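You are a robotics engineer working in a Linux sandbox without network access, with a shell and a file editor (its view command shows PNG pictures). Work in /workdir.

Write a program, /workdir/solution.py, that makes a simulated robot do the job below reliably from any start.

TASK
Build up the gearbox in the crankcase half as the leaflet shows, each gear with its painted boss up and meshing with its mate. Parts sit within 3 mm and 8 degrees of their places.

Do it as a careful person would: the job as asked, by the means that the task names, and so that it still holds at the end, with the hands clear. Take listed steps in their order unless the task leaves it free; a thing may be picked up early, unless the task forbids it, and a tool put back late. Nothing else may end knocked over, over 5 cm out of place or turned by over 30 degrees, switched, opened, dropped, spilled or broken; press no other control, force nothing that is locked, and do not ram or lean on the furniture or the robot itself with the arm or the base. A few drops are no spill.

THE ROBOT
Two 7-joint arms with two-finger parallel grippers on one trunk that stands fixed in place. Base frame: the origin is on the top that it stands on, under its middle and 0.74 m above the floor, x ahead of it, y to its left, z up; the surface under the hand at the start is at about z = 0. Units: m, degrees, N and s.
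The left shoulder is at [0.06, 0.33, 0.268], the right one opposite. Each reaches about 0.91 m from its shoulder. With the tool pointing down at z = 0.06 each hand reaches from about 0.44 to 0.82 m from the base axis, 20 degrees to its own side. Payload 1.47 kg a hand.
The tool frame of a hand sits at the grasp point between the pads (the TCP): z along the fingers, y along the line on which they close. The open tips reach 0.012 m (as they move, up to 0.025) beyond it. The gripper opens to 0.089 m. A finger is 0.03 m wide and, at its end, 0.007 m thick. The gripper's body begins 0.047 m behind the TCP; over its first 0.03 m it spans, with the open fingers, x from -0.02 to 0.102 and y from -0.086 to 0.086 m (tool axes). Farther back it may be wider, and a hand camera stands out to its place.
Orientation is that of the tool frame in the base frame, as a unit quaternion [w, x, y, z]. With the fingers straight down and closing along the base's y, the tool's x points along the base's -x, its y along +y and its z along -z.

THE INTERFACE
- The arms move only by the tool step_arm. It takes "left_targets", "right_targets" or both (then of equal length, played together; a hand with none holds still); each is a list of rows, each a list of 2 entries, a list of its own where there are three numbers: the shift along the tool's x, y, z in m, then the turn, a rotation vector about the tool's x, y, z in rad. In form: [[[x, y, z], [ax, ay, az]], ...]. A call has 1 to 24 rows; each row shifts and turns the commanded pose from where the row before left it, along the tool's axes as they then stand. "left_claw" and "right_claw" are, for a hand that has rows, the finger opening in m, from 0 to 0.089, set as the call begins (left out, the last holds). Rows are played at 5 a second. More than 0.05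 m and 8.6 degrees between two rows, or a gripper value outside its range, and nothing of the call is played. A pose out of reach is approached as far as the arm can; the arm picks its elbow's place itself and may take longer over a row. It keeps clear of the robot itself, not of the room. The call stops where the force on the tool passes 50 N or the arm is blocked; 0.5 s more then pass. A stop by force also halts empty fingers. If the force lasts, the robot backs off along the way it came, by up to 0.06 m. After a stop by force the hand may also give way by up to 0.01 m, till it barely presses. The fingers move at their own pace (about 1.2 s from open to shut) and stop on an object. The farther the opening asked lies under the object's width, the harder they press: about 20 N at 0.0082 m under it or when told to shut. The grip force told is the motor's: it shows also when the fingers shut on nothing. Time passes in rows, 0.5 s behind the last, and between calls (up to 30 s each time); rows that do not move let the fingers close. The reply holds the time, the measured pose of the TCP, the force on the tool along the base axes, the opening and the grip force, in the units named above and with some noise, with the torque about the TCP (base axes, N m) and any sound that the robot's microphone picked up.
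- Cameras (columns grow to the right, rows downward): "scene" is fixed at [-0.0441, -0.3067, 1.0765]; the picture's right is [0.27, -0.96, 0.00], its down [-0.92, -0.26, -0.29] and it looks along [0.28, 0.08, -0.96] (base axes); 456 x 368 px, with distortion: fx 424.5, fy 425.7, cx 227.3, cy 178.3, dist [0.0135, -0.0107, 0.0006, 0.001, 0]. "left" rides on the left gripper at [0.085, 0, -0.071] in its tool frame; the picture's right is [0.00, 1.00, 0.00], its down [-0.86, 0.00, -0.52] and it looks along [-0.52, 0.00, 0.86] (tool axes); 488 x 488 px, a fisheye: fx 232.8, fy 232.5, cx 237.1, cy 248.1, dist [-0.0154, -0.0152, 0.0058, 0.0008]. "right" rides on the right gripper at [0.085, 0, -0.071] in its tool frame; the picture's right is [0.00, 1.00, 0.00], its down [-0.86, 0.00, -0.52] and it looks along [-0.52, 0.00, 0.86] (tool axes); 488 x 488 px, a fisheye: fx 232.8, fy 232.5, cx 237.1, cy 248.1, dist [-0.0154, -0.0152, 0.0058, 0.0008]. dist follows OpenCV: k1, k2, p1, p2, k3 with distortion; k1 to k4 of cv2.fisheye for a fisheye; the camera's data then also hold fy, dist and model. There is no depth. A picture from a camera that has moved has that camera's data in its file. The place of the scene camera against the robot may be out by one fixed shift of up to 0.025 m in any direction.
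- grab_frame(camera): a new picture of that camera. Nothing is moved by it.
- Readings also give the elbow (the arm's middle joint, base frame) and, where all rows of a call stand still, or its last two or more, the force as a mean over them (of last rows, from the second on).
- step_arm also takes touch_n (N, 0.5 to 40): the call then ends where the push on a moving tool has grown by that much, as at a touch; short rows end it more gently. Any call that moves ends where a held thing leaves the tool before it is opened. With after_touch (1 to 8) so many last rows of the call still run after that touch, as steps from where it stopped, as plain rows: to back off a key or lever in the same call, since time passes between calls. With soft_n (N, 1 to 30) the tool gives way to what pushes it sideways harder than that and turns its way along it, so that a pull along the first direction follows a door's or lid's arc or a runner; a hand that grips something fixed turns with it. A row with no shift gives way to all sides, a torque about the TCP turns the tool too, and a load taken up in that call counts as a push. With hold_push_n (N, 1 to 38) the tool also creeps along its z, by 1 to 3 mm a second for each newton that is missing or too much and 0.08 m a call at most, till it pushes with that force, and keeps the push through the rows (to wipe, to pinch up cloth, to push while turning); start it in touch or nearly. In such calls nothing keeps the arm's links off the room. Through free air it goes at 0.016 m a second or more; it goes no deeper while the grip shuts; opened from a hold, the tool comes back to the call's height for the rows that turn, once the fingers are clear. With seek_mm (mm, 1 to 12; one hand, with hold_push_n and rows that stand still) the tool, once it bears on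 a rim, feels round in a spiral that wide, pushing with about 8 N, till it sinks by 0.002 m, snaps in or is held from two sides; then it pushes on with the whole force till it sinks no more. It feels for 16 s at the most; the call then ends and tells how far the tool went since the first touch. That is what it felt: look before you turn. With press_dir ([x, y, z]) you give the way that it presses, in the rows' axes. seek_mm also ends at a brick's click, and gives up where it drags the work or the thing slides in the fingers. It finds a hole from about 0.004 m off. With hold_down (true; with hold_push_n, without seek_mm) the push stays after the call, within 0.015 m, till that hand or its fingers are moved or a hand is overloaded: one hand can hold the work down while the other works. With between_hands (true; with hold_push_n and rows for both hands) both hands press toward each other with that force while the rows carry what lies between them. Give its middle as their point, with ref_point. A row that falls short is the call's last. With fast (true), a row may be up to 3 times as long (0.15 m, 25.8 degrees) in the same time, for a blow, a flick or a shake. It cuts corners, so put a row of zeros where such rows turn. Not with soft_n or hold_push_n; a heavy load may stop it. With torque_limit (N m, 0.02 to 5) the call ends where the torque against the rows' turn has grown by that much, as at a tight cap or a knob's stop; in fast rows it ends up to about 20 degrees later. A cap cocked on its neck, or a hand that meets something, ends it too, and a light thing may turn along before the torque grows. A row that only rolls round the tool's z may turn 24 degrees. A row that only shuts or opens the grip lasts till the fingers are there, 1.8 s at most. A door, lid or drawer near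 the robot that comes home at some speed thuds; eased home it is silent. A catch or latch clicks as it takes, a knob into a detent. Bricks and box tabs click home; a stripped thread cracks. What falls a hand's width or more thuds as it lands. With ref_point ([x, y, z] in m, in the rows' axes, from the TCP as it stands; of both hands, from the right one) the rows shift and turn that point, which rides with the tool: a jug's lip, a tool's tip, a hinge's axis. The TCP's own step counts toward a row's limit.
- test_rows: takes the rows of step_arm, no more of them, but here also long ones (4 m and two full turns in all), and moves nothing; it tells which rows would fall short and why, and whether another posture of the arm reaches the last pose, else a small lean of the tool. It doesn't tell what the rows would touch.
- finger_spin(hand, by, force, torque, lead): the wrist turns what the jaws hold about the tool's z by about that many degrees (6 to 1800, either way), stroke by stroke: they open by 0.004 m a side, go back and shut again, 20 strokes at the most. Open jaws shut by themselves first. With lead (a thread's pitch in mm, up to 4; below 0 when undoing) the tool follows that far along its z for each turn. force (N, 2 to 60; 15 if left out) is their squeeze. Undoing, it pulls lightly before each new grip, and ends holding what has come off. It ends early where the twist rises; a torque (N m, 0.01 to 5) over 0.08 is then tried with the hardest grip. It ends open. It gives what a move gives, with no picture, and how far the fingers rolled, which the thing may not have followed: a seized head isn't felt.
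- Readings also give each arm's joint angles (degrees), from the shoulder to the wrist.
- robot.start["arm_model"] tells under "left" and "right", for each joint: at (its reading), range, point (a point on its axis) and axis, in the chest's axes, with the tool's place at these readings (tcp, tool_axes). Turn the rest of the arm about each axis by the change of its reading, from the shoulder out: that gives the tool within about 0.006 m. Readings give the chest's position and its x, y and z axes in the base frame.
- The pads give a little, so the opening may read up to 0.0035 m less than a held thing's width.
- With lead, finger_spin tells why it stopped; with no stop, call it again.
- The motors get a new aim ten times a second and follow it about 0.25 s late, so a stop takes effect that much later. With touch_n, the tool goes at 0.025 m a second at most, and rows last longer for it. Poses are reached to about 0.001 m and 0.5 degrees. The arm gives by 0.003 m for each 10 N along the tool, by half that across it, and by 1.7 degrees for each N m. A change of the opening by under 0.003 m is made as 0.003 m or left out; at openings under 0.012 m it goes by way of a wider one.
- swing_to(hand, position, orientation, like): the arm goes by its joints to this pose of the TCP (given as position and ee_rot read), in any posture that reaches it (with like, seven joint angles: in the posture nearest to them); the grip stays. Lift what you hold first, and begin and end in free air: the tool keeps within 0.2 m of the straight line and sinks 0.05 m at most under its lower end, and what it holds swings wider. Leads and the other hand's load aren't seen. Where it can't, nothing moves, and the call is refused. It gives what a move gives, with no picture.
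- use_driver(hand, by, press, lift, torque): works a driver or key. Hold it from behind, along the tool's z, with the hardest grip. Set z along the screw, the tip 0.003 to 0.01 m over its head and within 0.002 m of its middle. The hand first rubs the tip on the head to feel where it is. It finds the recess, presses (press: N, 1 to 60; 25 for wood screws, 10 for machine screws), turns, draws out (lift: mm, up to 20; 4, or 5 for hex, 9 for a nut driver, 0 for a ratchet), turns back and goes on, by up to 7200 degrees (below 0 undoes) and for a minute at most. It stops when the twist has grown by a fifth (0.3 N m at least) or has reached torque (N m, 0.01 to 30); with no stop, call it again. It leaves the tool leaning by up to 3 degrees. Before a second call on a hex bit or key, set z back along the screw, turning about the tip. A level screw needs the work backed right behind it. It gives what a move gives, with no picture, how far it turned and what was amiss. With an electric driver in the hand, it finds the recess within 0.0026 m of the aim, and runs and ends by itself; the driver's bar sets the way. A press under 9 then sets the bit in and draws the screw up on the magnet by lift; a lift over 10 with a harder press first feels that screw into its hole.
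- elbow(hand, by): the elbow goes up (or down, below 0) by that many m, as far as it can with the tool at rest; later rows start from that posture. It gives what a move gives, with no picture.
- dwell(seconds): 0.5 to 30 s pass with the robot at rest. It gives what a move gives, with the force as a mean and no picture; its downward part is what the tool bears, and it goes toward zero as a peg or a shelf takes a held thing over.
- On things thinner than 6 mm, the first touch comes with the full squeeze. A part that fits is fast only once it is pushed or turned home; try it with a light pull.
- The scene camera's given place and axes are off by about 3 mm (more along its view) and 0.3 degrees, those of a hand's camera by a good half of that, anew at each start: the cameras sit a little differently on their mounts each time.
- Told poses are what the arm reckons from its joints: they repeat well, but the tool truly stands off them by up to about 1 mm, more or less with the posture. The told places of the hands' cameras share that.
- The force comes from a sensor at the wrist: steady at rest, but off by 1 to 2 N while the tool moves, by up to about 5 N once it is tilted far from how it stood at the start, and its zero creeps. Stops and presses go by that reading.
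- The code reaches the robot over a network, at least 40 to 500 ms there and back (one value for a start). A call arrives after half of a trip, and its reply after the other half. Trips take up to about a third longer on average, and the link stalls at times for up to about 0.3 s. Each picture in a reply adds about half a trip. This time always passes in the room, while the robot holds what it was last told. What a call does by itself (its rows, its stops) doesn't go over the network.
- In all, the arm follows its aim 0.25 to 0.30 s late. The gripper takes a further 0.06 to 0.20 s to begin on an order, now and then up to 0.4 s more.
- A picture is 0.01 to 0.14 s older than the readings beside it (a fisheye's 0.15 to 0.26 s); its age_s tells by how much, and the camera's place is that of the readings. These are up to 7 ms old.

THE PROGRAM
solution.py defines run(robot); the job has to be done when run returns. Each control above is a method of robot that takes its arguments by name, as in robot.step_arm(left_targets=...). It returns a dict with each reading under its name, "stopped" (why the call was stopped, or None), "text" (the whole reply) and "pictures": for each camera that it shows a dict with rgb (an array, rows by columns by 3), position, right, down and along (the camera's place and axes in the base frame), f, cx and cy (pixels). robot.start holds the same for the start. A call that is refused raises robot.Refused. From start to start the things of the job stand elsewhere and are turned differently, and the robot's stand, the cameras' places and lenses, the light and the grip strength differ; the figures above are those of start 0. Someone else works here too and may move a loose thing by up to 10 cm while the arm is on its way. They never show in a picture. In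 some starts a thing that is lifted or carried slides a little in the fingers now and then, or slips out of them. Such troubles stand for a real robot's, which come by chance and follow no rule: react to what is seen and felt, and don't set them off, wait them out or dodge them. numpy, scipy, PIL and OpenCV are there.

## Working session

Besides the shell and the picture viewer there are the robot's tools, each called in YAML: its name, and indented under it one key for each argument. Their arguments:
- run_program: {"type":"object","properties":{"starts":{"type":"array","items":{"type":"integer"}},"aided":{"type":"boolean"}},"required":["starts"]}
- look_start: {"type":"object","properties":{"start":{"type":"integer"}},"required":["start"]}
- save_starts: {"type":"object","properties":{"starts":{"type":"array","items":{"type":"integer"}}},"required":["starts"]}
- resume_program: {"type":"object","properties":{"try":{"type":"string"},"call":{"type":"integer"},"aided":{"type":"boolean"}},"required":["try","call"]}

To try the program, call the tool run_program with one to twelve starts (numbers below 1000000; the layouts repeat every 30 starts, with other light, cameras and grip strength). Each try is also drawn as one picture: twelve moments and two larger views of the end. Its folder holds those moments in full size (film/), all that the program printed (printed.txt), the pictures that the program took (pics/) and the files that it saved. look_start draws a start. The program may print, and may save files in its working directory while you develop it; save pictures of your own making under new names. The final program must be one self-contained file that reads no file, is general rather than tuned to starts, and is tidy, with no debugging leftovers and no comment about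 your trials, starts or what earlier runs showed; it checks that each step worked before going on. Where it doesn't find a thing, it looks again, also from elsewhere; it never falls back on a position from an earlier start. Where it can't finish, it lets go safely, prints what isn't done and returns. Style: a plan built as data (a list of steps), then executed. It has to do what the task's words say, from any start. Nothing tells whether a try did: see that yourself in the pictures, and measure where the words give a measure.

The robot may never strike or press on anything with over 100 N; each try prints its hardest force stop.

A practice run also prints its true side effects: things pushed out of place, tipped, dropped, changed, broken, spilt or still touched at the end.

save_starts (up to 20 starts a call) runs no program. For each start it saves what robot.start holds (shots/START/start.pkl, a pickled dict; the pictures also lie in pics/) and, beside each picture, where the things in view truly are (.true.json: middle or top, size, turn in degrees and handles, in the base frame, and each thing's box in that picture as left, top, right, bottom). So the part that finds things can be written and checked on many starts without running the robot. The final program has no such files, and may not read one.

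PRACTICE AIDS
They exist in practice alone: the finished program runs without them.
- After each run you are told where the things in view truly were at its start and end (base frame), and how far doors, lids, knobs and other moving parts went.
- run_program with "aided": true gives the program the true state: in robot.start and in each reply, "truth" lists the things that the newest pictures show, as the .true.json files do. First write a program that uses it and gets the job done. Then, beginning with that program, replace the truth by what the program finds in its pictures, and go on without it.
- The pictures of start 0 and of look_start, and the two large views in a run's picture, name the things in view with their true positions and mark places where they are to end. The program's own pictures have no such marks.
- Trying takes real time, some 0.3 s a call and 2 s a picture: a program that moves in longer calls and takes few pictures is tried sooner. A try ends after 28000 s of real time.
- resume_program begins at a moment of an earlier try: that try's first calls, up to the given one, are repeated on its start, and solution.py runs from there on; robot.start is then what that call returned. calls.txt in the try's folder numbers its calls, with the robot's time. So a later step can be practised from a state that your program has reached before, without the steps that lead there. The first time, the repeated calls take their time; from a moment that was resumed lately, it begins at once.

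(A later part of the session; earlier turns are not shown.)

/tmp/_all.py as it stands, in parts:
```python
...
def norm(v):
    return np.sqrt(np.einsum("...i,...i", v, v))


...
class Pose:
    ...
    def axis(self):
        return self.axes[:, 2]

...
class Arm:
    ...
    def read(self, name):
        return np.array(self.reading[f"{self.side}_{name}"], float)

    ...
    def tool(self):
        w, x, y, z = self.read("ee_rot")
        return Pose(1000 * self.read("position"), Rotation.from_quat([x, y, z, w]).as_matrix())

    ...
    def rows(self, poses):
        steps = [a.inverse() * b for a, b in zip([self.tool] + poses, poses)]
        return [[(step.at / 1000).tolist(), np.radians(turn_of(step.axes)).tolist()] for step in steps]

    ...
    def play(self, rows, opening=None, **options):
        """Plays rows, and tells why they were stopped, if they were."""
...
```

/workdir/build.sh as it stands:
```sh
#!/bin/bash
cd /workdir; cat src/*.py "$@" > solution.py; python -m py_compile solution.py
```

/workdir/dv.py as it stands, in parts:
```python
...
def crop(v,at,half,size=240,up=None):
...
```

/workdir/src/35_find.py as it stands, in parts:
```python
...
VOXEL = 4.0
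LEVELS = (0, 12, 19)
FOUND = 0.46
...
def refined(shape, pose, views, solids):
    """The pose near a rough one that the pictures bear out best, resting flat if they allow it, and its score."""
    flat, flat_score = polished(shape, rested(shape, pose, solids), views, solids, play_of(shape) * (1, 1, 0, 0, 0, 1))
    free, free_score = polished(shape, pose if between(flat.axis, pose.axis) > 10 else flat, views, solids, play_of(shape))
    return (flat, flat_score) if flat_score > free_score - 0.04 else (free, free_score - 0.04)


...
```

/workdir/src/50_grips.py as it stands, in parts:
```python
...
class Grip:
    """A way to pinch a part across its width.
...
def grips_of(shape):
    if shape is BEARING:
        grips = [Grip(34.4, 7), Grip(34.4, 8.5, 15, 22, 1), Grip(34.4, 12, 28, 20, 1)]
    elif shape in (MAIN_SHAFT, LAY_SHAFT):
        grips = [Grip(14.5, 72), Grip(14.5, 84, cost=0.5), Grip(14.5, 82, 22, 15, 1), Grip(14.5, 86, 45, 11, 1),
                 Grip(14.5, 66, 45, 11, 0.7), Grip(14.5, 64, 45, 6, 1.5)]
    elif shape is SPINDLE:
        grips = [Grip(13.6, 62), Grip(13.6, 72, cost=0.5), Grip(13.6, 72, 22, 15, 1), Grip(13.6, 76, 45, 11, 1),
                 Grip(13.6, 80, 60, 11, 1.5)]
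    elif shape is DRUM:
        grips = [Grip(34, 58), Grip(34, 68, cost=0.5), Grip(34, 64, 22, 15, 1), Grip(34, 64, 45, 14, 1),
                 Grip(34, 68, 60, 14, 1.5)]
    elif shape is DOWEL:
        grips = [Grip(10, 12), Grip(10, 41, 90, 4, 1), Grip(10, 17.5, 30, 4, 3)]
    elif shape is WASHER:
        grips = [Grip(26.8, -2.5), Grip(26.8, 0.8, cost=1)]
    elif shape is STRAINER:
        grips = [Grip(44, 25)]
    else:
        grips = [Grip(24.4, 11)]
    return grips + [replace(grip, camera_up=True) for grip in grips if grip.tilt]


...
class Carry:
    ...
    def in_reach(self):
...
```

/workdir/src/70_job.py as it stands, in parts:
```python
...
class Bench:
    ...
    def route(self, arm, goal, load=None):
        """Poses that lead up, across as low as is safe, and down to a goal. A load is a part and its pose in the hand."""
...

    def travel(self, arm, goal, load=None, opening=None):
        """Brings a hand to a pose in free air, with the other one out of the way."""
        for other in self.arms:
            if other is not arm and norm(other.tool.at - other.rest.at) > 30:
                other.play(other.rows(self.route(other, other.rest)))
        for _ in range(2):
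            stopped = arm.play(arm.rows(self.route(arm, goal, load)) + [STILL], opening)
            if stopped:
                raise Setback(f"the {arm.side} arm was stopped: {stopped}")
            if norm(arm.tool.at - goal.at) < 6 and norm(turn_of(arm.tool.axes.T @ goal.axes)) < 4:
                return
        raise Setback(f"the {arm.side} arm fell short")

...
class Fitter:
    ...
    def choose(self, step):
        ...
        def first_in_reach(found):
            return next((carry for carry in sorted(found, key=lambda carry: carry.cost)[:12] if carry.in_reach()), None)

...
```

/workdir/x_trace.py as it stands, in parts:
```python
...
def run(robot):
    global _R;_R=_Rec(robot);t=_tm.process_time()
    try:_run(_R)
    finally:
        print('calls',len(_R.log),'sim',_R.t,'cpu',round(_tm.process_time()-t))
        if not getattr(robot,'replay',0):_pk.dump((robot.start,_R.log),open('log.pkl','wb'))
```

```bash
cd /workdir; cut -c1-220 runs/016_start17/printed.txt | head -130; ls runs/016_start17
```

```text
  [49] locate bearing 0.75; bearing 0.73; main shaft 0.70; lay shaft 0.74; white lay gear 0.85; red main gear 0.57; red lay gear 0.77; yellow main gear 0.86; yellow lay gear 0.87; blue main gear 0.64; blue lay gear 0.74;
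==   [50 t90] carry bearing seat right cost 3.3 grip 7,0,False at [200. -46.  18.] tilt 0 twist -3>39
  [57 t127] inspect [-0.24 -0.04 -0.  ] tilt 0.0 score 0.85 true d[-0.22 -0.22 -0.5 ] tilt 0 foot 12
  [64 t136] closed gap 34.8 force 20.4
  [68 t142] held [ 0.74 -0.   26.1 ] > [-0.2  -0.05 -0.3 ] tilt 0.1 agr 0.59 sc 0.64 true d[ 0.35 -0.16 -0.  ] tilt 0 foot 75
  [68 t142] case [ 0.09 -0.11  0.  ] 0.62
  [71 t146] down left 0.2 [-0.1 -0.2  0.4] [ 0.5  -0.04]
  [72 t148] push left -1.0 [-5.3 -5.8 15. ] [0.6  0.55]
  [77 t153] confirm [0.37 0.25 0.55] tilt 0.7 sc 0.75 true d[ 0.01 -0.35 -0.5 ] tilt 0 foot 50
    test: left hand would fall short: row 16, 17, 18 (row 16: the arm would meet the other arm; short by 0.054 m and 17.0 degrees; no clear posture reaches the last pose from here; it does with the tool turned by [0.0, -
==   [79 t153] carry thrust washer ASIDE [388.93 239.71  12.  ] left cost 3.3 grip 0.8,0,False at [298. 300.  20.] tilt 0 twist 85>-17
  [87 t174] inspect [ 0.13 -1.08 -0.  ] tilt 0.0 score 0.82 true d[-0.22 -1.19 -1.  ] tilt 0 foot 20
  [94 t182] closed gap 17.5 force 0.1
lay shaft's bearing: the fingers did not close on it
  [109] locate thrust washer 0.78 [289. 300.  19.] t28
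==   [110 t209] carry bearing seat left cost 4.2 grip 7,0,False at [229. 398.  17.] tilt 0 twist 52>-44
  [116 t222] inspect [-0.2   0.61  0.  ] tilt 0.0 score 0.81 true d[-0.03 -0.37 -0.5 ] tilt 0 foot 12
  [123 t231] closed gap 34.8 force 19.7
  [128 t241] held [ 0.32 -0.   25.7 ] > [-0.08  0.15  0.67] tilt 0.3 agr 0.49 sc 0.61 true d[-0.59 -0.01 -1.37] tilt 0 foot 75
  [128 t241] case [-0.53  0.13  0.  ] 0.62
  [133 t247] down left 4.6 [0.1 0.5 0.2] [-0.44  0.33]
    ! 134 stopped in row 6 (left hand): it sank and bears again, or is held from two sides; the commanded pose is now the measured one
  [134 t253] seek left -1.3 [0.1 0.5 1.2] [0.2  0.37]
  [135 t255] push left -1.4 [-2.7  7.1 14.4] [0.3  0.18]
  [140 t260] confirm [ 0.28 -0.24 -0.59] tilt 1.4 sc 0.69 true d[-0.6  -0.11 -0.5 ] tilt 0 foot 50
==   [141 t260] carry main shaft seat left cost 0.0 grip 72,0,False at [461. 235.  63.] tilt 0 twist 4>2
  [147 t272] inspect [-0.33 -0.05  0.  ] tilt 0.0 score 0.81 true d[-0.57 -0.38 -1.75] tilt 0 foot 13
  [152 t280] closed gap 14.9 force 19.0
  [156 t286] held [ 0.5  -0.   45.15] > [ 0.43  0.24 -0.14] tilt 0.7 agr 0.46 sc 0.55 true d[ 0.26 -0.15 -0.51] tilt 0 foot 82
  [156 t286] case [-0.32  0.29  0.  ] 0.77
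  [161 t292] down left -1.2 [-0.1 -0.1 -0.2] [-0.04  0.42]
  [162 t294] push left -1.4 [0.1 1.9 6.8] [ 0.79 -0.13]
  [167 t300] confirm [-0.77  0.96 -0.68] tilt 1.3 sc 0.61 true d[-0.4   0.05 -0.05] tilt 0 foot 38
==   [168 t300] carry lay shaft seat left cost 0.0 grip 72,0,False at [461. 285.  63.] tilt 0 twist -3>-4
  [174 t311] inspect [-0.41 -0.14 -0.  ] tilt 0.0 score 0.82 true d[-1.07 -0.35 -1.75] tilt 0 foot 13
  [181 t321] closed gap 14.9 force 21.9
  [185 t328] held [ 0.17 -0.   46.95] > [-0.32  0.05 -0.17] tilt 1.4 agr 0.50 sc 0.58 true d[-0.62  0.12 -1.78] tilt 0 foot 83
  [185 t328] case [-0.2   0.08  0.  ] 0.65
  [190 t334] down left -1.8 [-0.1 -0.1 -0.8] [ 0.15 -0.41]
  [191 t336] push left -1.6 [-0.3  1.4  8. ] [ 0.49 -1.3 ]
  [196 t342] confirm [-0.87  0.62 -1.91] tilt 1.0 sc 0.66 true d[-0.24 -0.15 -0.05] tilt 0 foot 38
    test: right hand would fall short: row 15, 16, 17 (row 15: the arm would meet the other arm; short by 0.04 m and 14.0 degrees; no clear posture reaches the last pose from here; it does with the tool turned by [30.0, 
==   [198 t342] carry white lay gear seat left cost 1.0 grip 11,0,False at [ 448. -180.   20.] tilt 0 twist -1>-24
  [204 t354] inspect [-0.35  0.31  0.73] tilt 4.4 score 0.90 true d[-0.67 -0.18  0.83] tilt 0 foot 12
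  [211 t362] closed gap 24.0 force 19.2
  [215 t369] held [ 0.34  0.   28.01] > [ 0.08 -0.04  1.16] tilt 2.3 agr 0.68 sc 0.78 true d[-0.76  0.87 -0.56] tilt 5 foot 156
  [215 t369] tip [ 0.21 -1.22  0.19] 0.78
  [215 t369] case [-0.19  0.08  0.  ] 0.57
  [220 t378] down left -0.4 [ 0.2  0.5 -1.9] [-0.14 -0.37]
  [221 t380] push left -0.5 [-0.4  3.   3.7] [-0.06 -0.37]
  [226 t386] confirm [-0.16 -0.18 -3.51] tilt 3.0 sc 0.61 true d[-0.26  0.85  0.1 ] tilt 0 foot 63
==   [227 t386] carry red main gear seat left cost 4.6 grip 11,0,False at [512. 308.  14.] tilt 24 twist 154>-8
  [233 t398] inspect [-0.38 -0.2   0.1 ] tilt 25.2 score 0.75 true d[-0.25 -0.5   0.5 ] tilt 25 foot -3
  [240 t406] closed gap 24.0 force 22.8
  [245 t418] held [-0.19 -0.   28.47] > [-0.41  0.17  0.24] tilt 1.0 agr 0.60 sc 0.51 true d[-0.79  0.35 -0.92] tilt 1 foot 160
  [245 t418] tip [ 0.63 -0.05  0.2 ] 0.37
  [245 t418] case [-0.33  0.05  0.  ] 0.68
  [250 t426] down left -0.1 [ 0.4 -0.2  0.7] [-0.72  0.55]
  [251 t428] push left -0.1 [-0.7  0.6  3. ] [-0.66  0.54]
  [256 t433] confirm [-0.11  0.32  0.08] tilt 1.9 sc 0.82 true d[-0.42 -0.18  0.1 ] tilt 0 foot 79
    test: right hand would fall short: row 15, 16 (row 15: the arm would meet the other arm; short by 0.045 m and 10.0 degrees; no clear posture reaches the last pose from here; it does with the tool turned by [15.0, -3.
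==   [258 t433] carry blue lay gear ASIDE [ 447.78 -195.44   12.  ] right cost 0.1 grip 11,0,False at [ 332. -297.   20.] tilt 0 twist -0>-3
  [265 t452] inspect [-0.04 -0.02  0.  ] tilt 0.0 score 0.91 true d[-0.42 -0.2   0.1 ] tilt 0 foot 12
  [272 t460] closed gap 23.5 force 18.6
  [276 t466] held [-0.32  0.   28.  ] > [-0.02 -0.12 -0.4 ] tilt 0.5 agr 0.66 sc 0.79 true d[-0.53  0.29  0.7 ] tilt 0 foot 32
==   [283 t475] carry red lay gear seat right cost 0.0 grip 11,0,False at [ 437. -308.   20.] tilt 0 twist -0>33
  [289 t484] inspect [0.18 0.15 0.  ] tilt 0.0 score 0.95 true d[-0.34 -0.23  0.1 ] tilt 0 foot 12
  [294 t491] closed gap 24.0 force 18.8
  [298 t498] held [ 0.36  0.   28.  ] > [ 0.29 -0.04 -0.09] tilt 0.2 agr 0.55 sc 0.82 true d[-0.5  -0.28  0.29] tilt 0 foot 160
  [298 t498] tip [-0.18  0.85  0.2 ] 0.71
  [298 t498] case [0.32 0.08 0.  ] 0.65
  [303 t506] down left 0.1 [0.1 0.  0.1] [-0.17  0.4 ]
  [304 t508] push left 0.1 [-0.7 -0.7  2.7] [-0.22  0.35]
  [309 t514] confirm [ 0.11  0.06 -1.4 ] tilt 1.5 sc 0.63 true d[ 0.14 -0.16  0.1 ] tilt 0 foot 79
    test: left hand would fall short: row 13, 14 (row 13: the arm would meet the other arm; short by 0.045 m and 8.0 degrees; no clear posture reaches the last pose from here; it does with the tool turned by [-11.0, -10.
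==   [311 t514] carry thrust washer ASIDE [238.77 180.11  12.  ] right cost 5.5 grip 0.8,0,False at [298. 240.  20.] tilt 0 twist 56>2
  [317 t525] inspect [ 0.32 -1.01  0.  ] tilt 0.0 score 0.79 true d[ 0.04 -1.   -1.  ] tilt 0 foot 20
  [320 t529] closed gap 17.5 force 0.7
yellow main gear: the fingers did not close on it
  [337] locate thrust washer 0.69 [309. 238.  18.] t22
==   [338 t566] carry yellow main gear seat left cost 0.0 grip 11,0,False at [368. 308.  20.] tilt 0 twist 4>-8
  [345 t581] inspect [ 0.21 -0.04  0.05] tilt 0.9 score 0.90 true d[-0.04 -0.54  0.15] tilt 0 foot 12
  [351 t588] closed gap 23.5 force 18.7
  [355 t595] held [ 0.06  0.   27.95] > [-0.25  0.34  0.03] tilt 0.1 agr 0.64 sc 0.70 true d[-0.08 -0.43 -0.28] tilt 0 foot 161
  [355 t595] tip [ 0.56 -0.33  0.2 ] 0.39
  [355 t595] case [-0.33  0.13  0.  ] 0.64
  [360 t602] down left 0.3 [ 0.1 -0.1  1. ] [0.48 0.06]
  [361 t604] push left 0.2 [-0.4  0.5  2.9] [ 0.58 -0.04]
  [366 t609] confirm [ 0.49 -0.37  0.58] tilt 2.4 sc 0.83 true d[-1.41 -0.1   0.1 ] tilt 0 foot 95
    test: right hand would fall short: row 16, 17, 18 (row 16: the arm would meet the other arm; short by 0.014 m and 4.0 degrees; no clear posture reaches the last pose from here; it does with the tool turned by [12.0, 
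==   [368 t609] carry yellow lay gear seat left cost 0.1 grip 11,0,False at [ 362. -148.   20.] tilt 0 twist -2>-34
  [374 t620] inspect [-0.68  0.12  0.69] tilt 3.9 score 0.86 true d[-0.81 -0.2   0.79] tilt 0 foot 12
  [379 t627] closed gap 23.5 force 19.2
  [383 t633] held [-0.02 -0.   27.96] > [ 0.37  0.27 -0.4 ] tilt 0.2 agr 0.62 sc 0.67 true d[-0.23  0.19  1.54] tilt 4 foot 158
  [383 t633] tip [ 0.16 -0.9   0.2 ] 0.49
  [383 t633] case [-0.49  0.3   0.  ] 0.5
  [388 t641] down left 1.3 [ 0.3  0.2 -1.2] [-0.27 -0.59]
  [389 t643] push left 0.9 [-0.7  1.3  2.9] [ 0.18 -1.14]
  [394 t648] confirm [ 0.19  0.21 -0.78] tilt 2.1 sc 0.69 true d[-0.54  1.06  0.1 ] tilt 0 foot 95
==   [395 t648] carry blue main gear seat left cost 0.1 grip 11,0,False at [517. 399.  15.] tilt 18 twist -2>-8
  [401 t661] inspect [-0.02 -0.13 -0.03] tilt 16.4 score 0.97 true d[-0.34 -0.57 -0.5 ] tilt 17 foot -3
  [408 t670] closed gap 24.0 force 22.4
  [412 t677] held [-0.08  0.   28.4 ] > [-0.49 -0.03  0.22] tilt 0.6 agr 0.67 sc 0.58 true d[-0.57  0.81 -0.82] tilt 0 foot 161
  [412 t677] tip [ 0.59 -0.47  0.2 ] 0.53
  [412 t677] case [-0.14  0.08  0.  ] 0.62
  [415 t683] down left -0.5 [-0.1  0.1  0.3] [0.39 0.43]
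  [416 t685] push left -0.6 [-0.3  0.3  2.8] [0.72 0.04]
  [421 t690] confirm [-0.19  0.46 -1.7 ] tilt 0.5 sc 0.83 true d[-0.22 -0.15  0.1 ] tilt 0 foot 111
    test: right hand would fall short: row 16, 17 (row 16: the arm would meet the other arm; short by 0.038 m and 12.0 degrees; no clear posture reaches the last pose from here; it does with the tool turned by [11.0, 11.
==   [423 t690] carry blue lay gear seat left cost 0.9 grip 11,0,False at [ 448. -195.   20.] tilt 0 twist 0>-44
  [429 t700] inspect [-0.75 -0.14  0.  ] tilt 0.0 score 0.83 true d[ 0.03 -0.59  0.1 ] tilt 0 foot 12
  [436 t709] closed gap 24.0 force 22.7
  [440 t716] held [ 0.31  0.   28.2 ] > [-0.07  0.2   0.11] tilt 1.1 agr 0.57 sc 0.63 true d[ 0.18 -0.02 -0.31] tilt 1 foot 159
  [440 t716] tip [ 0.06 -0.93  0.2 ] 0.64
  [440 t716] case [-0.15  0.12  0.  ] 0.52
  [445 t723] down left -0.1 [-0.2  0.3  0.6] [ 0.4  -0.47]
  [446 t725] push left -0.1 [-0.5  1.   2.8] [ 0.45 -0.63]
  [451 t730] confirm [-0.14  0.3  -1.08] tilt 2.0 sc 0.74 true d[-0.22  0.88  0.1 ] tilt 0 foot 111
main shaft's thrust washer: no grip on it is in reach
main shaft's thrust washer: no grip on it is in reach
main shaft's thrust washer: no grip on it is in reach
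main shaft's thrust washer: no grip on it is in reach
main shaft's thrust washer: no grip on it is in reach
main shaft's thrust washer: no grip on it is in reach
main shaft's thrust washer: no grip on it is in reach
Not done: main shaft's thrust washer, lay shaft's thrust washer, shift drum, kick start spindle, far dowel, near dowel, oil strainer
calls 454 sim 752.8 cpu 56
calls.txt
film
film.png
pics
printed.txt
solution.py
```

View /workdir/runs/016_start17/film.png

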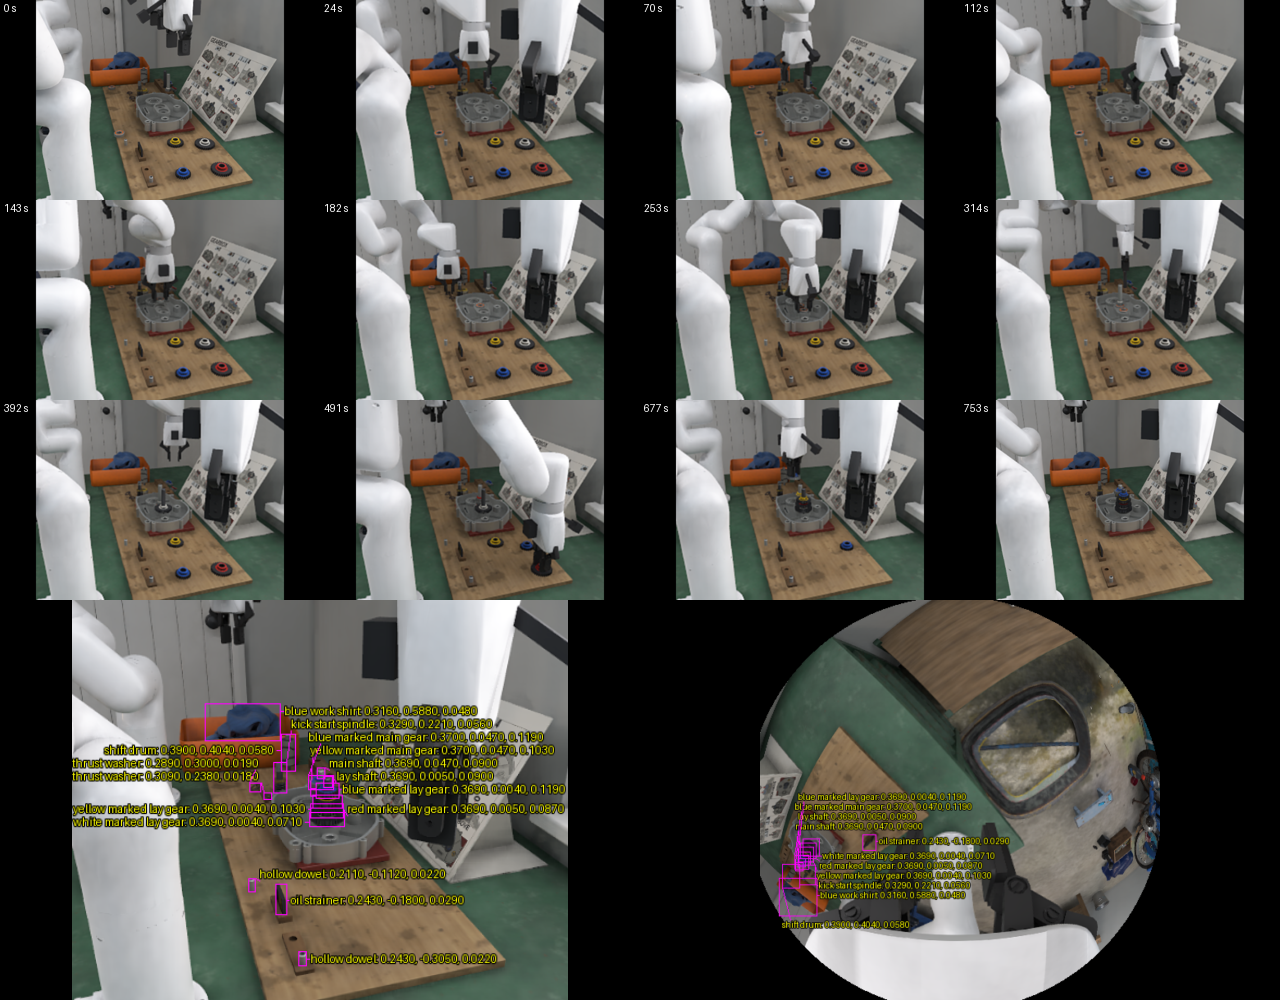

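```bash
cd /workdir; sed -n 84,97p runs/016_start17/calls.txt | cut -c1-330; ls runs/016_start17/pics | head -70 | tr '\n' ' '; grep -n "washer" -i x_phys2.py | head; grep -i -n "washer" runs/015*/printed.txt runs/014*/printed.txt | head -20
```

```text
84 168.2 s grab_frame
85 173.0 s step_arm
86 173.9 s step_arm
87 174.1 s grab_frame
88 175.5 s step_arm
89 176.5 s step_arm
90 177.4 s step_arm
91 178.5 s step_arm
92 179.4 s step_arm
93 180.5 s step_arm
94 182.2 s step_arm
95 184.0 s step_arm
96 185.3 s step_arm
97 190.8 s step_arm
000_left.json 000_left.png 000_right.json 000_right.png 000_scene.json 000_scene.png 007_left.json 007_left.png 011_left.json 011_left.png 015_left.json 015_left.png 018_left.json 018_left.png 022_left.json 022_left.png 025_left.json 025_left.png 029_left.json 029_left.png 033_left.json 033_left.png 039_right.json 039_right.png 043_right.json 043_right.png 047_right.json 047_right.png 050_right.json 050_right.png 054_right.json 054_right.png 058_right.json 058_right.png 062_right.json 062_right.png 069_right.json 069_right.png 073_right.json 073_right.png 085_right.json 085_right.png 096_right.json 096_right.png 104_left.json 104_left.png 108_left.json 108_left.png 123_left.json 123_left.png 126_left.json 126_left.png 130_left.json 130_left.png 133_left.json 133_left.png 138_left.json 138_left.png 141_left.json 141_left.png 155_left.json 155_left.png 168_left.json 168_left.png 172_left.json 172_left.png 176_left.json 176_left.png 186_left.json 186_left.png 5:SH={'shaft bearing':BEARING,'main shaft':MAIN_SHAFT,'lay shaft':LAY_SHAFT,'thrust washer':WASHER,'shift drum':DRUM,'kick start spindle':SPINDLE,'oil strainer':STRAINER,
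63:        if 'washer' not in name:
81:    job('thrust washer',vec(0,0,95),27,-2.5,L,142)
runs/015_start24/printed.txt:71:== thrust washer
```

```bash
cd /workdir; sed -n 68,90p runs/015_start24/printed.txt | cut -c1-250; sed -n 10,95p x_phys2.py; python - <<'E'
from PIL import Image
ims=[Image.open(f'/workdir/runs/016_start17/pics/{n}_left.png') for n in('104','108','123','126')]
W=Image.new('RGB',(1464,1464//2*2))
for i,im in enumerate(ims):W.paste(im.crop((94,150,394,450)).resize((732,732),Image.LANCZOS),(i%2*732,i//2*732))
W.resize((1100,1100)).save('v/a.png')
E
```

```text
   {'centre': [0.43, 0.128, 0.084], 'yaw': 69.0, 'tilt': 1, 'foot_top_z': [0.038, 0.13]}
  out: t484.1 tcp[429.5 128.4 185.6] F[ 0.2  0.3 -0.8] gap 42.9 gf 0.2 stop=None []
   {'centre': [0.429, 0.129, 0.084], 'yaw': 69.0, 'tilt': 0, 'foot_top_z': [0.038, 0.13]} aim [428.85 128.6   44.  ]
== thrust washer
  spin 160 0.3 fit [ 0.14 -0.34 -0.01] 0.62
  at grasp [0.36 0.04 0.3 ]: t496.0 tcp[298.5 339.7  42.9] F[ 0.1 -0.2 -1. ] gap 35.9 gf 0.0 stop=None []
  closed: t498.4 tcp[298.5 339.7  42.8] F[-0.1 -0.4 -1. ] gap 26.9 gf 22.7 stop=None []
  lifted: t502.3 tcp[298.3 338.2 211.6] F[-0.1 -0.4 -0.7] gap 26.9 gf 22.2 stop=None []
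  in hand [ 0.52  0.37 22.54] [-0.16 -0.32 22.81] [0.25 0.32 0.  ] 0.58 {'centre': [0.299, 0.339, 0.19], 'yaw': -90.0, 'tilt': 0, 'foot_top_z': [0.189, 0.191]}
  case [ 0.07 -0.02  0.  ] 0.28 spin 210 0.81
  over [ 0.2  -0.05 -0.31]: t511.5 tcp[369.2 146.6 167.5] F[ 0.4  0.  -0.8] gap 26.9 gf 22.9 stop=None []
  down [0.4  0.35 0.09]: t514.7 tcp[369.4 147.  117.9] F[-0.1  0.3 -0.3] gap 26.9 gf 23.1 stop=stopped in row 11 (left hand): the force on the tool changed by as much as was asked; the commanded pose now lies on the row's line, as far along as the to
   {'centre': [0.37, 0.147, 0.096], 'yaw': 140.0, 'tilt': 0, 'foot_top_z': [0.095, 0.097]}
  out: t517.6 tcp[368.7 147.  190.1] F[ 0.2  0.  -0.9] gap 35.9 gf 0.0 stop=None []
   {'centre': [0.37, 0.147, 0.096], 'yaw': 140.0, 'tilt': 0, 'foot_top_z': [0.095, 0.097]} aim [368.85 146.8   95.  ]
def run(robot):
    print(list(robot.start));robot.start.setdefault('arm_model',pickle.load(open('/workdir/shots/24/start.pkl','rb'))['arm_model']);robot.start.update({k:v for k,v in robot.dwell(seconds=.5).items() if k not in robot.start})
    arms={s:Arm(robot,s) for s in('left','right')};L,R=arms.values();log=[]
    def look(a,tag):
        a.play([STILL]);r=robot.grab_frame(camera=a.side)
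        log.append(dict(tag=tag,side=a.side,pic=r['pictures'][a.side],tool=(a.tool.at,a.tool.axes),gap=a.gap,truth=r['truth'],mount=a.mount.copy()))
        v=View(r['pictures'][a.side],a.tool,a.gap).mounted(a.mount);v.truth=r['truth'];return v
    def park(a): a.move(upright_tool(a.shoulder*[1,1,0]+[230,a.sign*200,330],a.sign*40))
    def st(a,tag):
        r=a.reading;print(f"  {tag}: t{r['time_s']} tcp{a.tool.at} F{a.read('contact_force')} gap {a.gap:.1f} gf {a.read('finger_force')} stop={r['stopped']}",[l for l in r['text'].split('\n') if not l.startswith(('left','right','time_s','chest'))])
    def settle(a,g,**o):
        for i in range(3):
            a.move(g,**o)
            if norm(a.tool.at-g.at)<.35:break
        return a.tool.at-g.at
    L.mount=vec(-1.26,-1.05,1.94,-0.09,-0.05,-0.01,1.02,0.66,0);R.mount=vec(0.98,1.06,0.23,-0.12,0.06,0,-1.31,0.75,0)
    cases={L:Pose(vec(368.85,146.8,0)),R:Pose(vec(369.53,146.2,0))};case=cases[L]
    robot.start['truth']=pickle.load(open('/workdir/t24.pkl','rb'))
    T={(t['name'],tuple(t['centre'])):t for t in robot.start['truth']}
    T=[dict(name=t['name'],shape=SH[t['name']],pose=Pose(vec(1000*t['centre'][0],1000*t['centre'][1],1000*t['foot_top_z'][0]),turn(UP,t['yaw']))) for t in T.values() if t['name'] in SH]
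    fixed=fixed_solids(case);cur=[R];T+=[dict(name='dowel',shape=DOWEL,pose=Pose(vec(240.1,-25.5,12))),dict(name='dowel',shape=DOWEL,pose=Pose(vec(243.3,-204.8,12)))]
    def truth_of(v,name,near):
        c=[t for t in v.truth if name in t['name']]
        if not c:return None
        t=min(c,key=lambda t:norm(1000*vec(*t['centre'])-near));return {k:t[k] for k in('centre','yaw','tilt','foot_top_z')}
    def job(name,seat,width,end,a,top,k=0,psi=None,push=10):
        print('==',name)
        if cur[0] not in(None,a):park(cur[0])
        cur[0]=a;case=cases[a]
        p=[t for t in T if t['name']==name][k];sh=p['shape'];sol=fixed+[solid_of(t['shape'],t['pose']) for t in T if t is not p]
        pts=hand_points(width+9)
        def best(pose,spins):
            tools=[pose*hold_of(width,end,s) for s in spins]
            c=crowding(np.minimum(gaps_at(sol,pts,tools),gaps_at(sol,pts,[t.shifted(30*UP) for t in tools])))+np.array([(a.twist(t)/130)**4 for t in tools])
            return spins[int(c.argmin())],c.min()
        spins=[0,180] if sh is STRAINER else list(range(0,360,10))
        spin,c=best(p['pose'],spins);hold=hold_of(width,end,spin);g=p['pose']*hold
        up=lambda t,z:Pose(vec(t.at[0],t.at[1],max(z,t.at[2])),t.axes)
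        a.move(up(a.tool,230));a.move(up(g,230),width+9);v1=look(a,'pre');a.move(g.shifted(45*UP));v2=look(a,'hover')
        q,f=fit_pose(sh,p['pose'],[v1,v2],(3,3,.1,.01,.01,3 if sh is STRAINER else .01));print('  spin',spin,round(c,2),'fit',q.at-p['pose'].at,round(f,2));g=q*hold
        a.move(g.shifted(6*UP));e=settle(a,g,touch_n=8);st(a,f'at grasp {e}')
        a.play([STILL],max(0,width-9));a.play([STILL]*2);st(a,'closed')
        held=a.tool.inverse()*q
        a.move(g.shifted(30*UP),stride=10);a.move(up(g,170+g.at[2]-q.at[2]+20));a.play([STILL]*3);st(a,'lifted')
        v=look(a,'held');q2,f=fit_pose(sh,a.tool*held,[v],(2,2,2,3,3,3 if sh is STRAINER else .01));print('  in hand',(a.tool.inverse()*q2).at,held.at,turn_of((a.tool.inverse()*q2).axes@held.axes.T),round(f,2),truth_of(v,name,a.tool.at))
        held.at[1]=0
        tgt=case*Pose(seat,turn(UP,90));s2,c=best(tgt,spins)
        def goal(case):
            t=case*Pose(seat,turn(UP,90))*hold_of(width,end,s2);return t.shifted(case(seat)-t(held.at))
        g=goal(case);a.move(up(g,a.tool.at[2]));rise=top-seat[2]
        a.move(g.shifted((rise+15)*UP));v=look(a,'over');c2,_,f=fit_case(case,[v],a.mount,[.01,.001],(2,1.5,1.5));print('  case',c2.at-case.at,round(f,2),'spin',s2,round(c,2))
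        g=goal(c2);e=settle(a,g.shifted((rise+3)*UP));st(a,f'over {e}')
        a.move(g.shifted(-2*UP),stride=5,touch_n=3);st(a,f'down {a.tool.at-g.at}')
        if 'washer' not in name:
            a.play([STILL]*6,hold_push_n=push);st(a,f'push {a.tool.at-g.at}')
        if a.tool.at[2]-g.at[2]>1:
            if sh.teeth and a.tool.at[2]-g.at[2]<12:
                a.play([[[0,0,0],[0,0,np.radians(2)]]]*12,hold_push_n=3);st(a,f'twist {a.tool.at-g.at}')
            else:
                a.play([STILL]*6,hold_push_n=push,seek_mm=3);st(a,f'seek {a.tool.at-g.at}')
        v=look(a,'in');print('  ',truth_of(v,name,case(seat)))
        a.play([STILL],width+9);a.move(up(a.tool,190));st(a,'out');v=look(a,'done');print('  ',truth_of(v,name,case(seat)),'aim',case(seat))
        p['pose']=case*Pose(seat)
        pickle.dump(log,open('log.pkl','wb'))
    print(robot.test_rows(left_targets=L.rows([upright_tool(vec(300,300,200),0),upright_tool(vec(220,353,43),0)])).keys())
    print(robot.test_rows(left_targets=L.rows([upright_tool(vec(300,300,200),0),upright_tool(vec(220,353,43),0)]))['text'][:400])
    job('dowel',FAR_LUG-12*UP,10,13,R,58,0,push=15)
    job('dowel',NEAR_LUG-12*UP,10,13,R,58,1,push=15)
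    job('oil strainer',SLOT-22*UP,5,26,R,50,push=15)
    job('kick start spindle',KICK_BOSS-14*UP,13.6,62,L,56)
    job('shift drum',DRUM_BOSS-12*UP,34,58,L,56)
    job('thrust washer',vec(0,0,95),27,-2.5,L,142)
```

View /workdir/v/a.png

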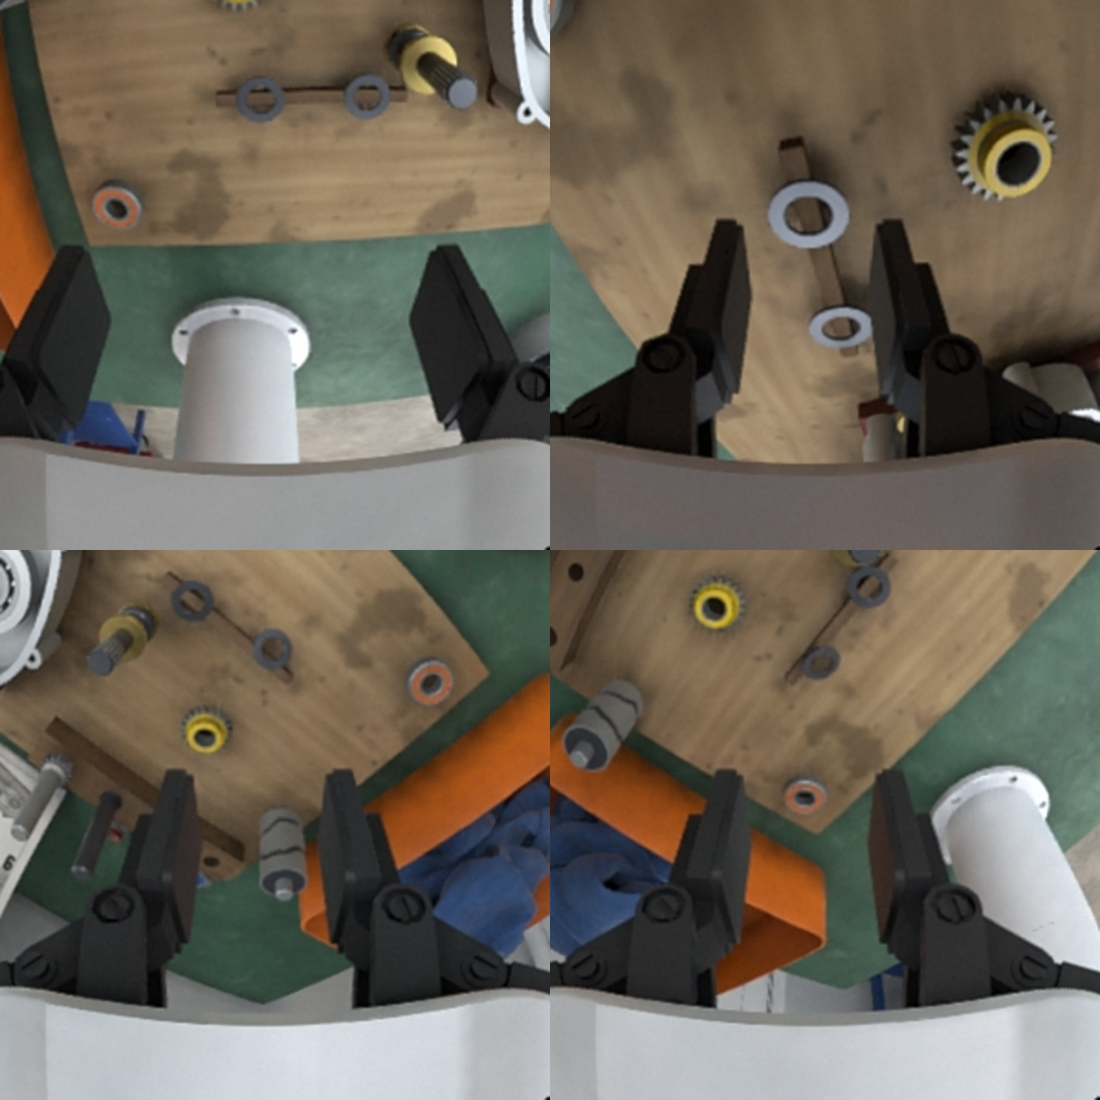

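```bash
cd /workdir; python - <<'E'
def sub(p,a,b):
    s=open(p).read();assert s.count(a)==1,(p,a,s.count(a));open(p,'w').write(s.replace(a,b))
sub('src/35_find.py','LEVELS = (0, 12, 19)','LEVELS = (0, 12, 20)')
sub('src/35_find.py','''    return (flat, flat_score) if flat_score > free_score - 0.04 else (free, free_score - 0.04)
''','''    if flat_score > free_score - 0.04 or abs(free.axis[2]) > 0.99 and norm(free.at - flat.at) < 3:
        return flat, max(flat_score, free_score - 0.04)
    return free, free_score - 0.04
''')
sub('src/50_grips.py','grips = [Grip(26.8, -2.5), Grip(26.8, 0.8, cost=1)]','grips = [Grip(26.8, -3.5)]')
sub('src/70_job.py','''    def travel(self, arm, goal, load=None, opening=None):
        """Brings a hand to a pose in free air, with the other one out of the way."""
        for other in self.arms:
            if other is not arm and norm(other.tool.at - other.rest.at) > 30:
                other.play(other.rows(self.route(other, other.rest)))
''','''    def make_way(self, arm):
        for other in self.arms:
            if other is not arm and norm(other.tool.at - other.rest.at) > 30:
                other.play(other.rows(self.route(other, other.rest)))

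    def can_reach(self, carry):
        self.make_way(carry.arm)
        return carry.in_reach()

    def travel(self, arm, goal, load=None, opening=None):
        """Brings a hand to a pose in free air, with the other one out of the way."""
        self.make_way(arm)
''')
sub('src/70_job.py','''return next((carry for carry in sorted(found, key=lambda carry: carry.cost)[:12] if carry.in_reach()), None)''','''return next(filter(bench.can_reach, sorted(found, key=lambda carry: carry.cost)[:12]), None)''')
sub('x_trace.py',"if not getattr(robot,'replay',0):","if type(robot).__name__!='Replay':")
E
./build.sh x_trace.py
```

```text
(no output)
```

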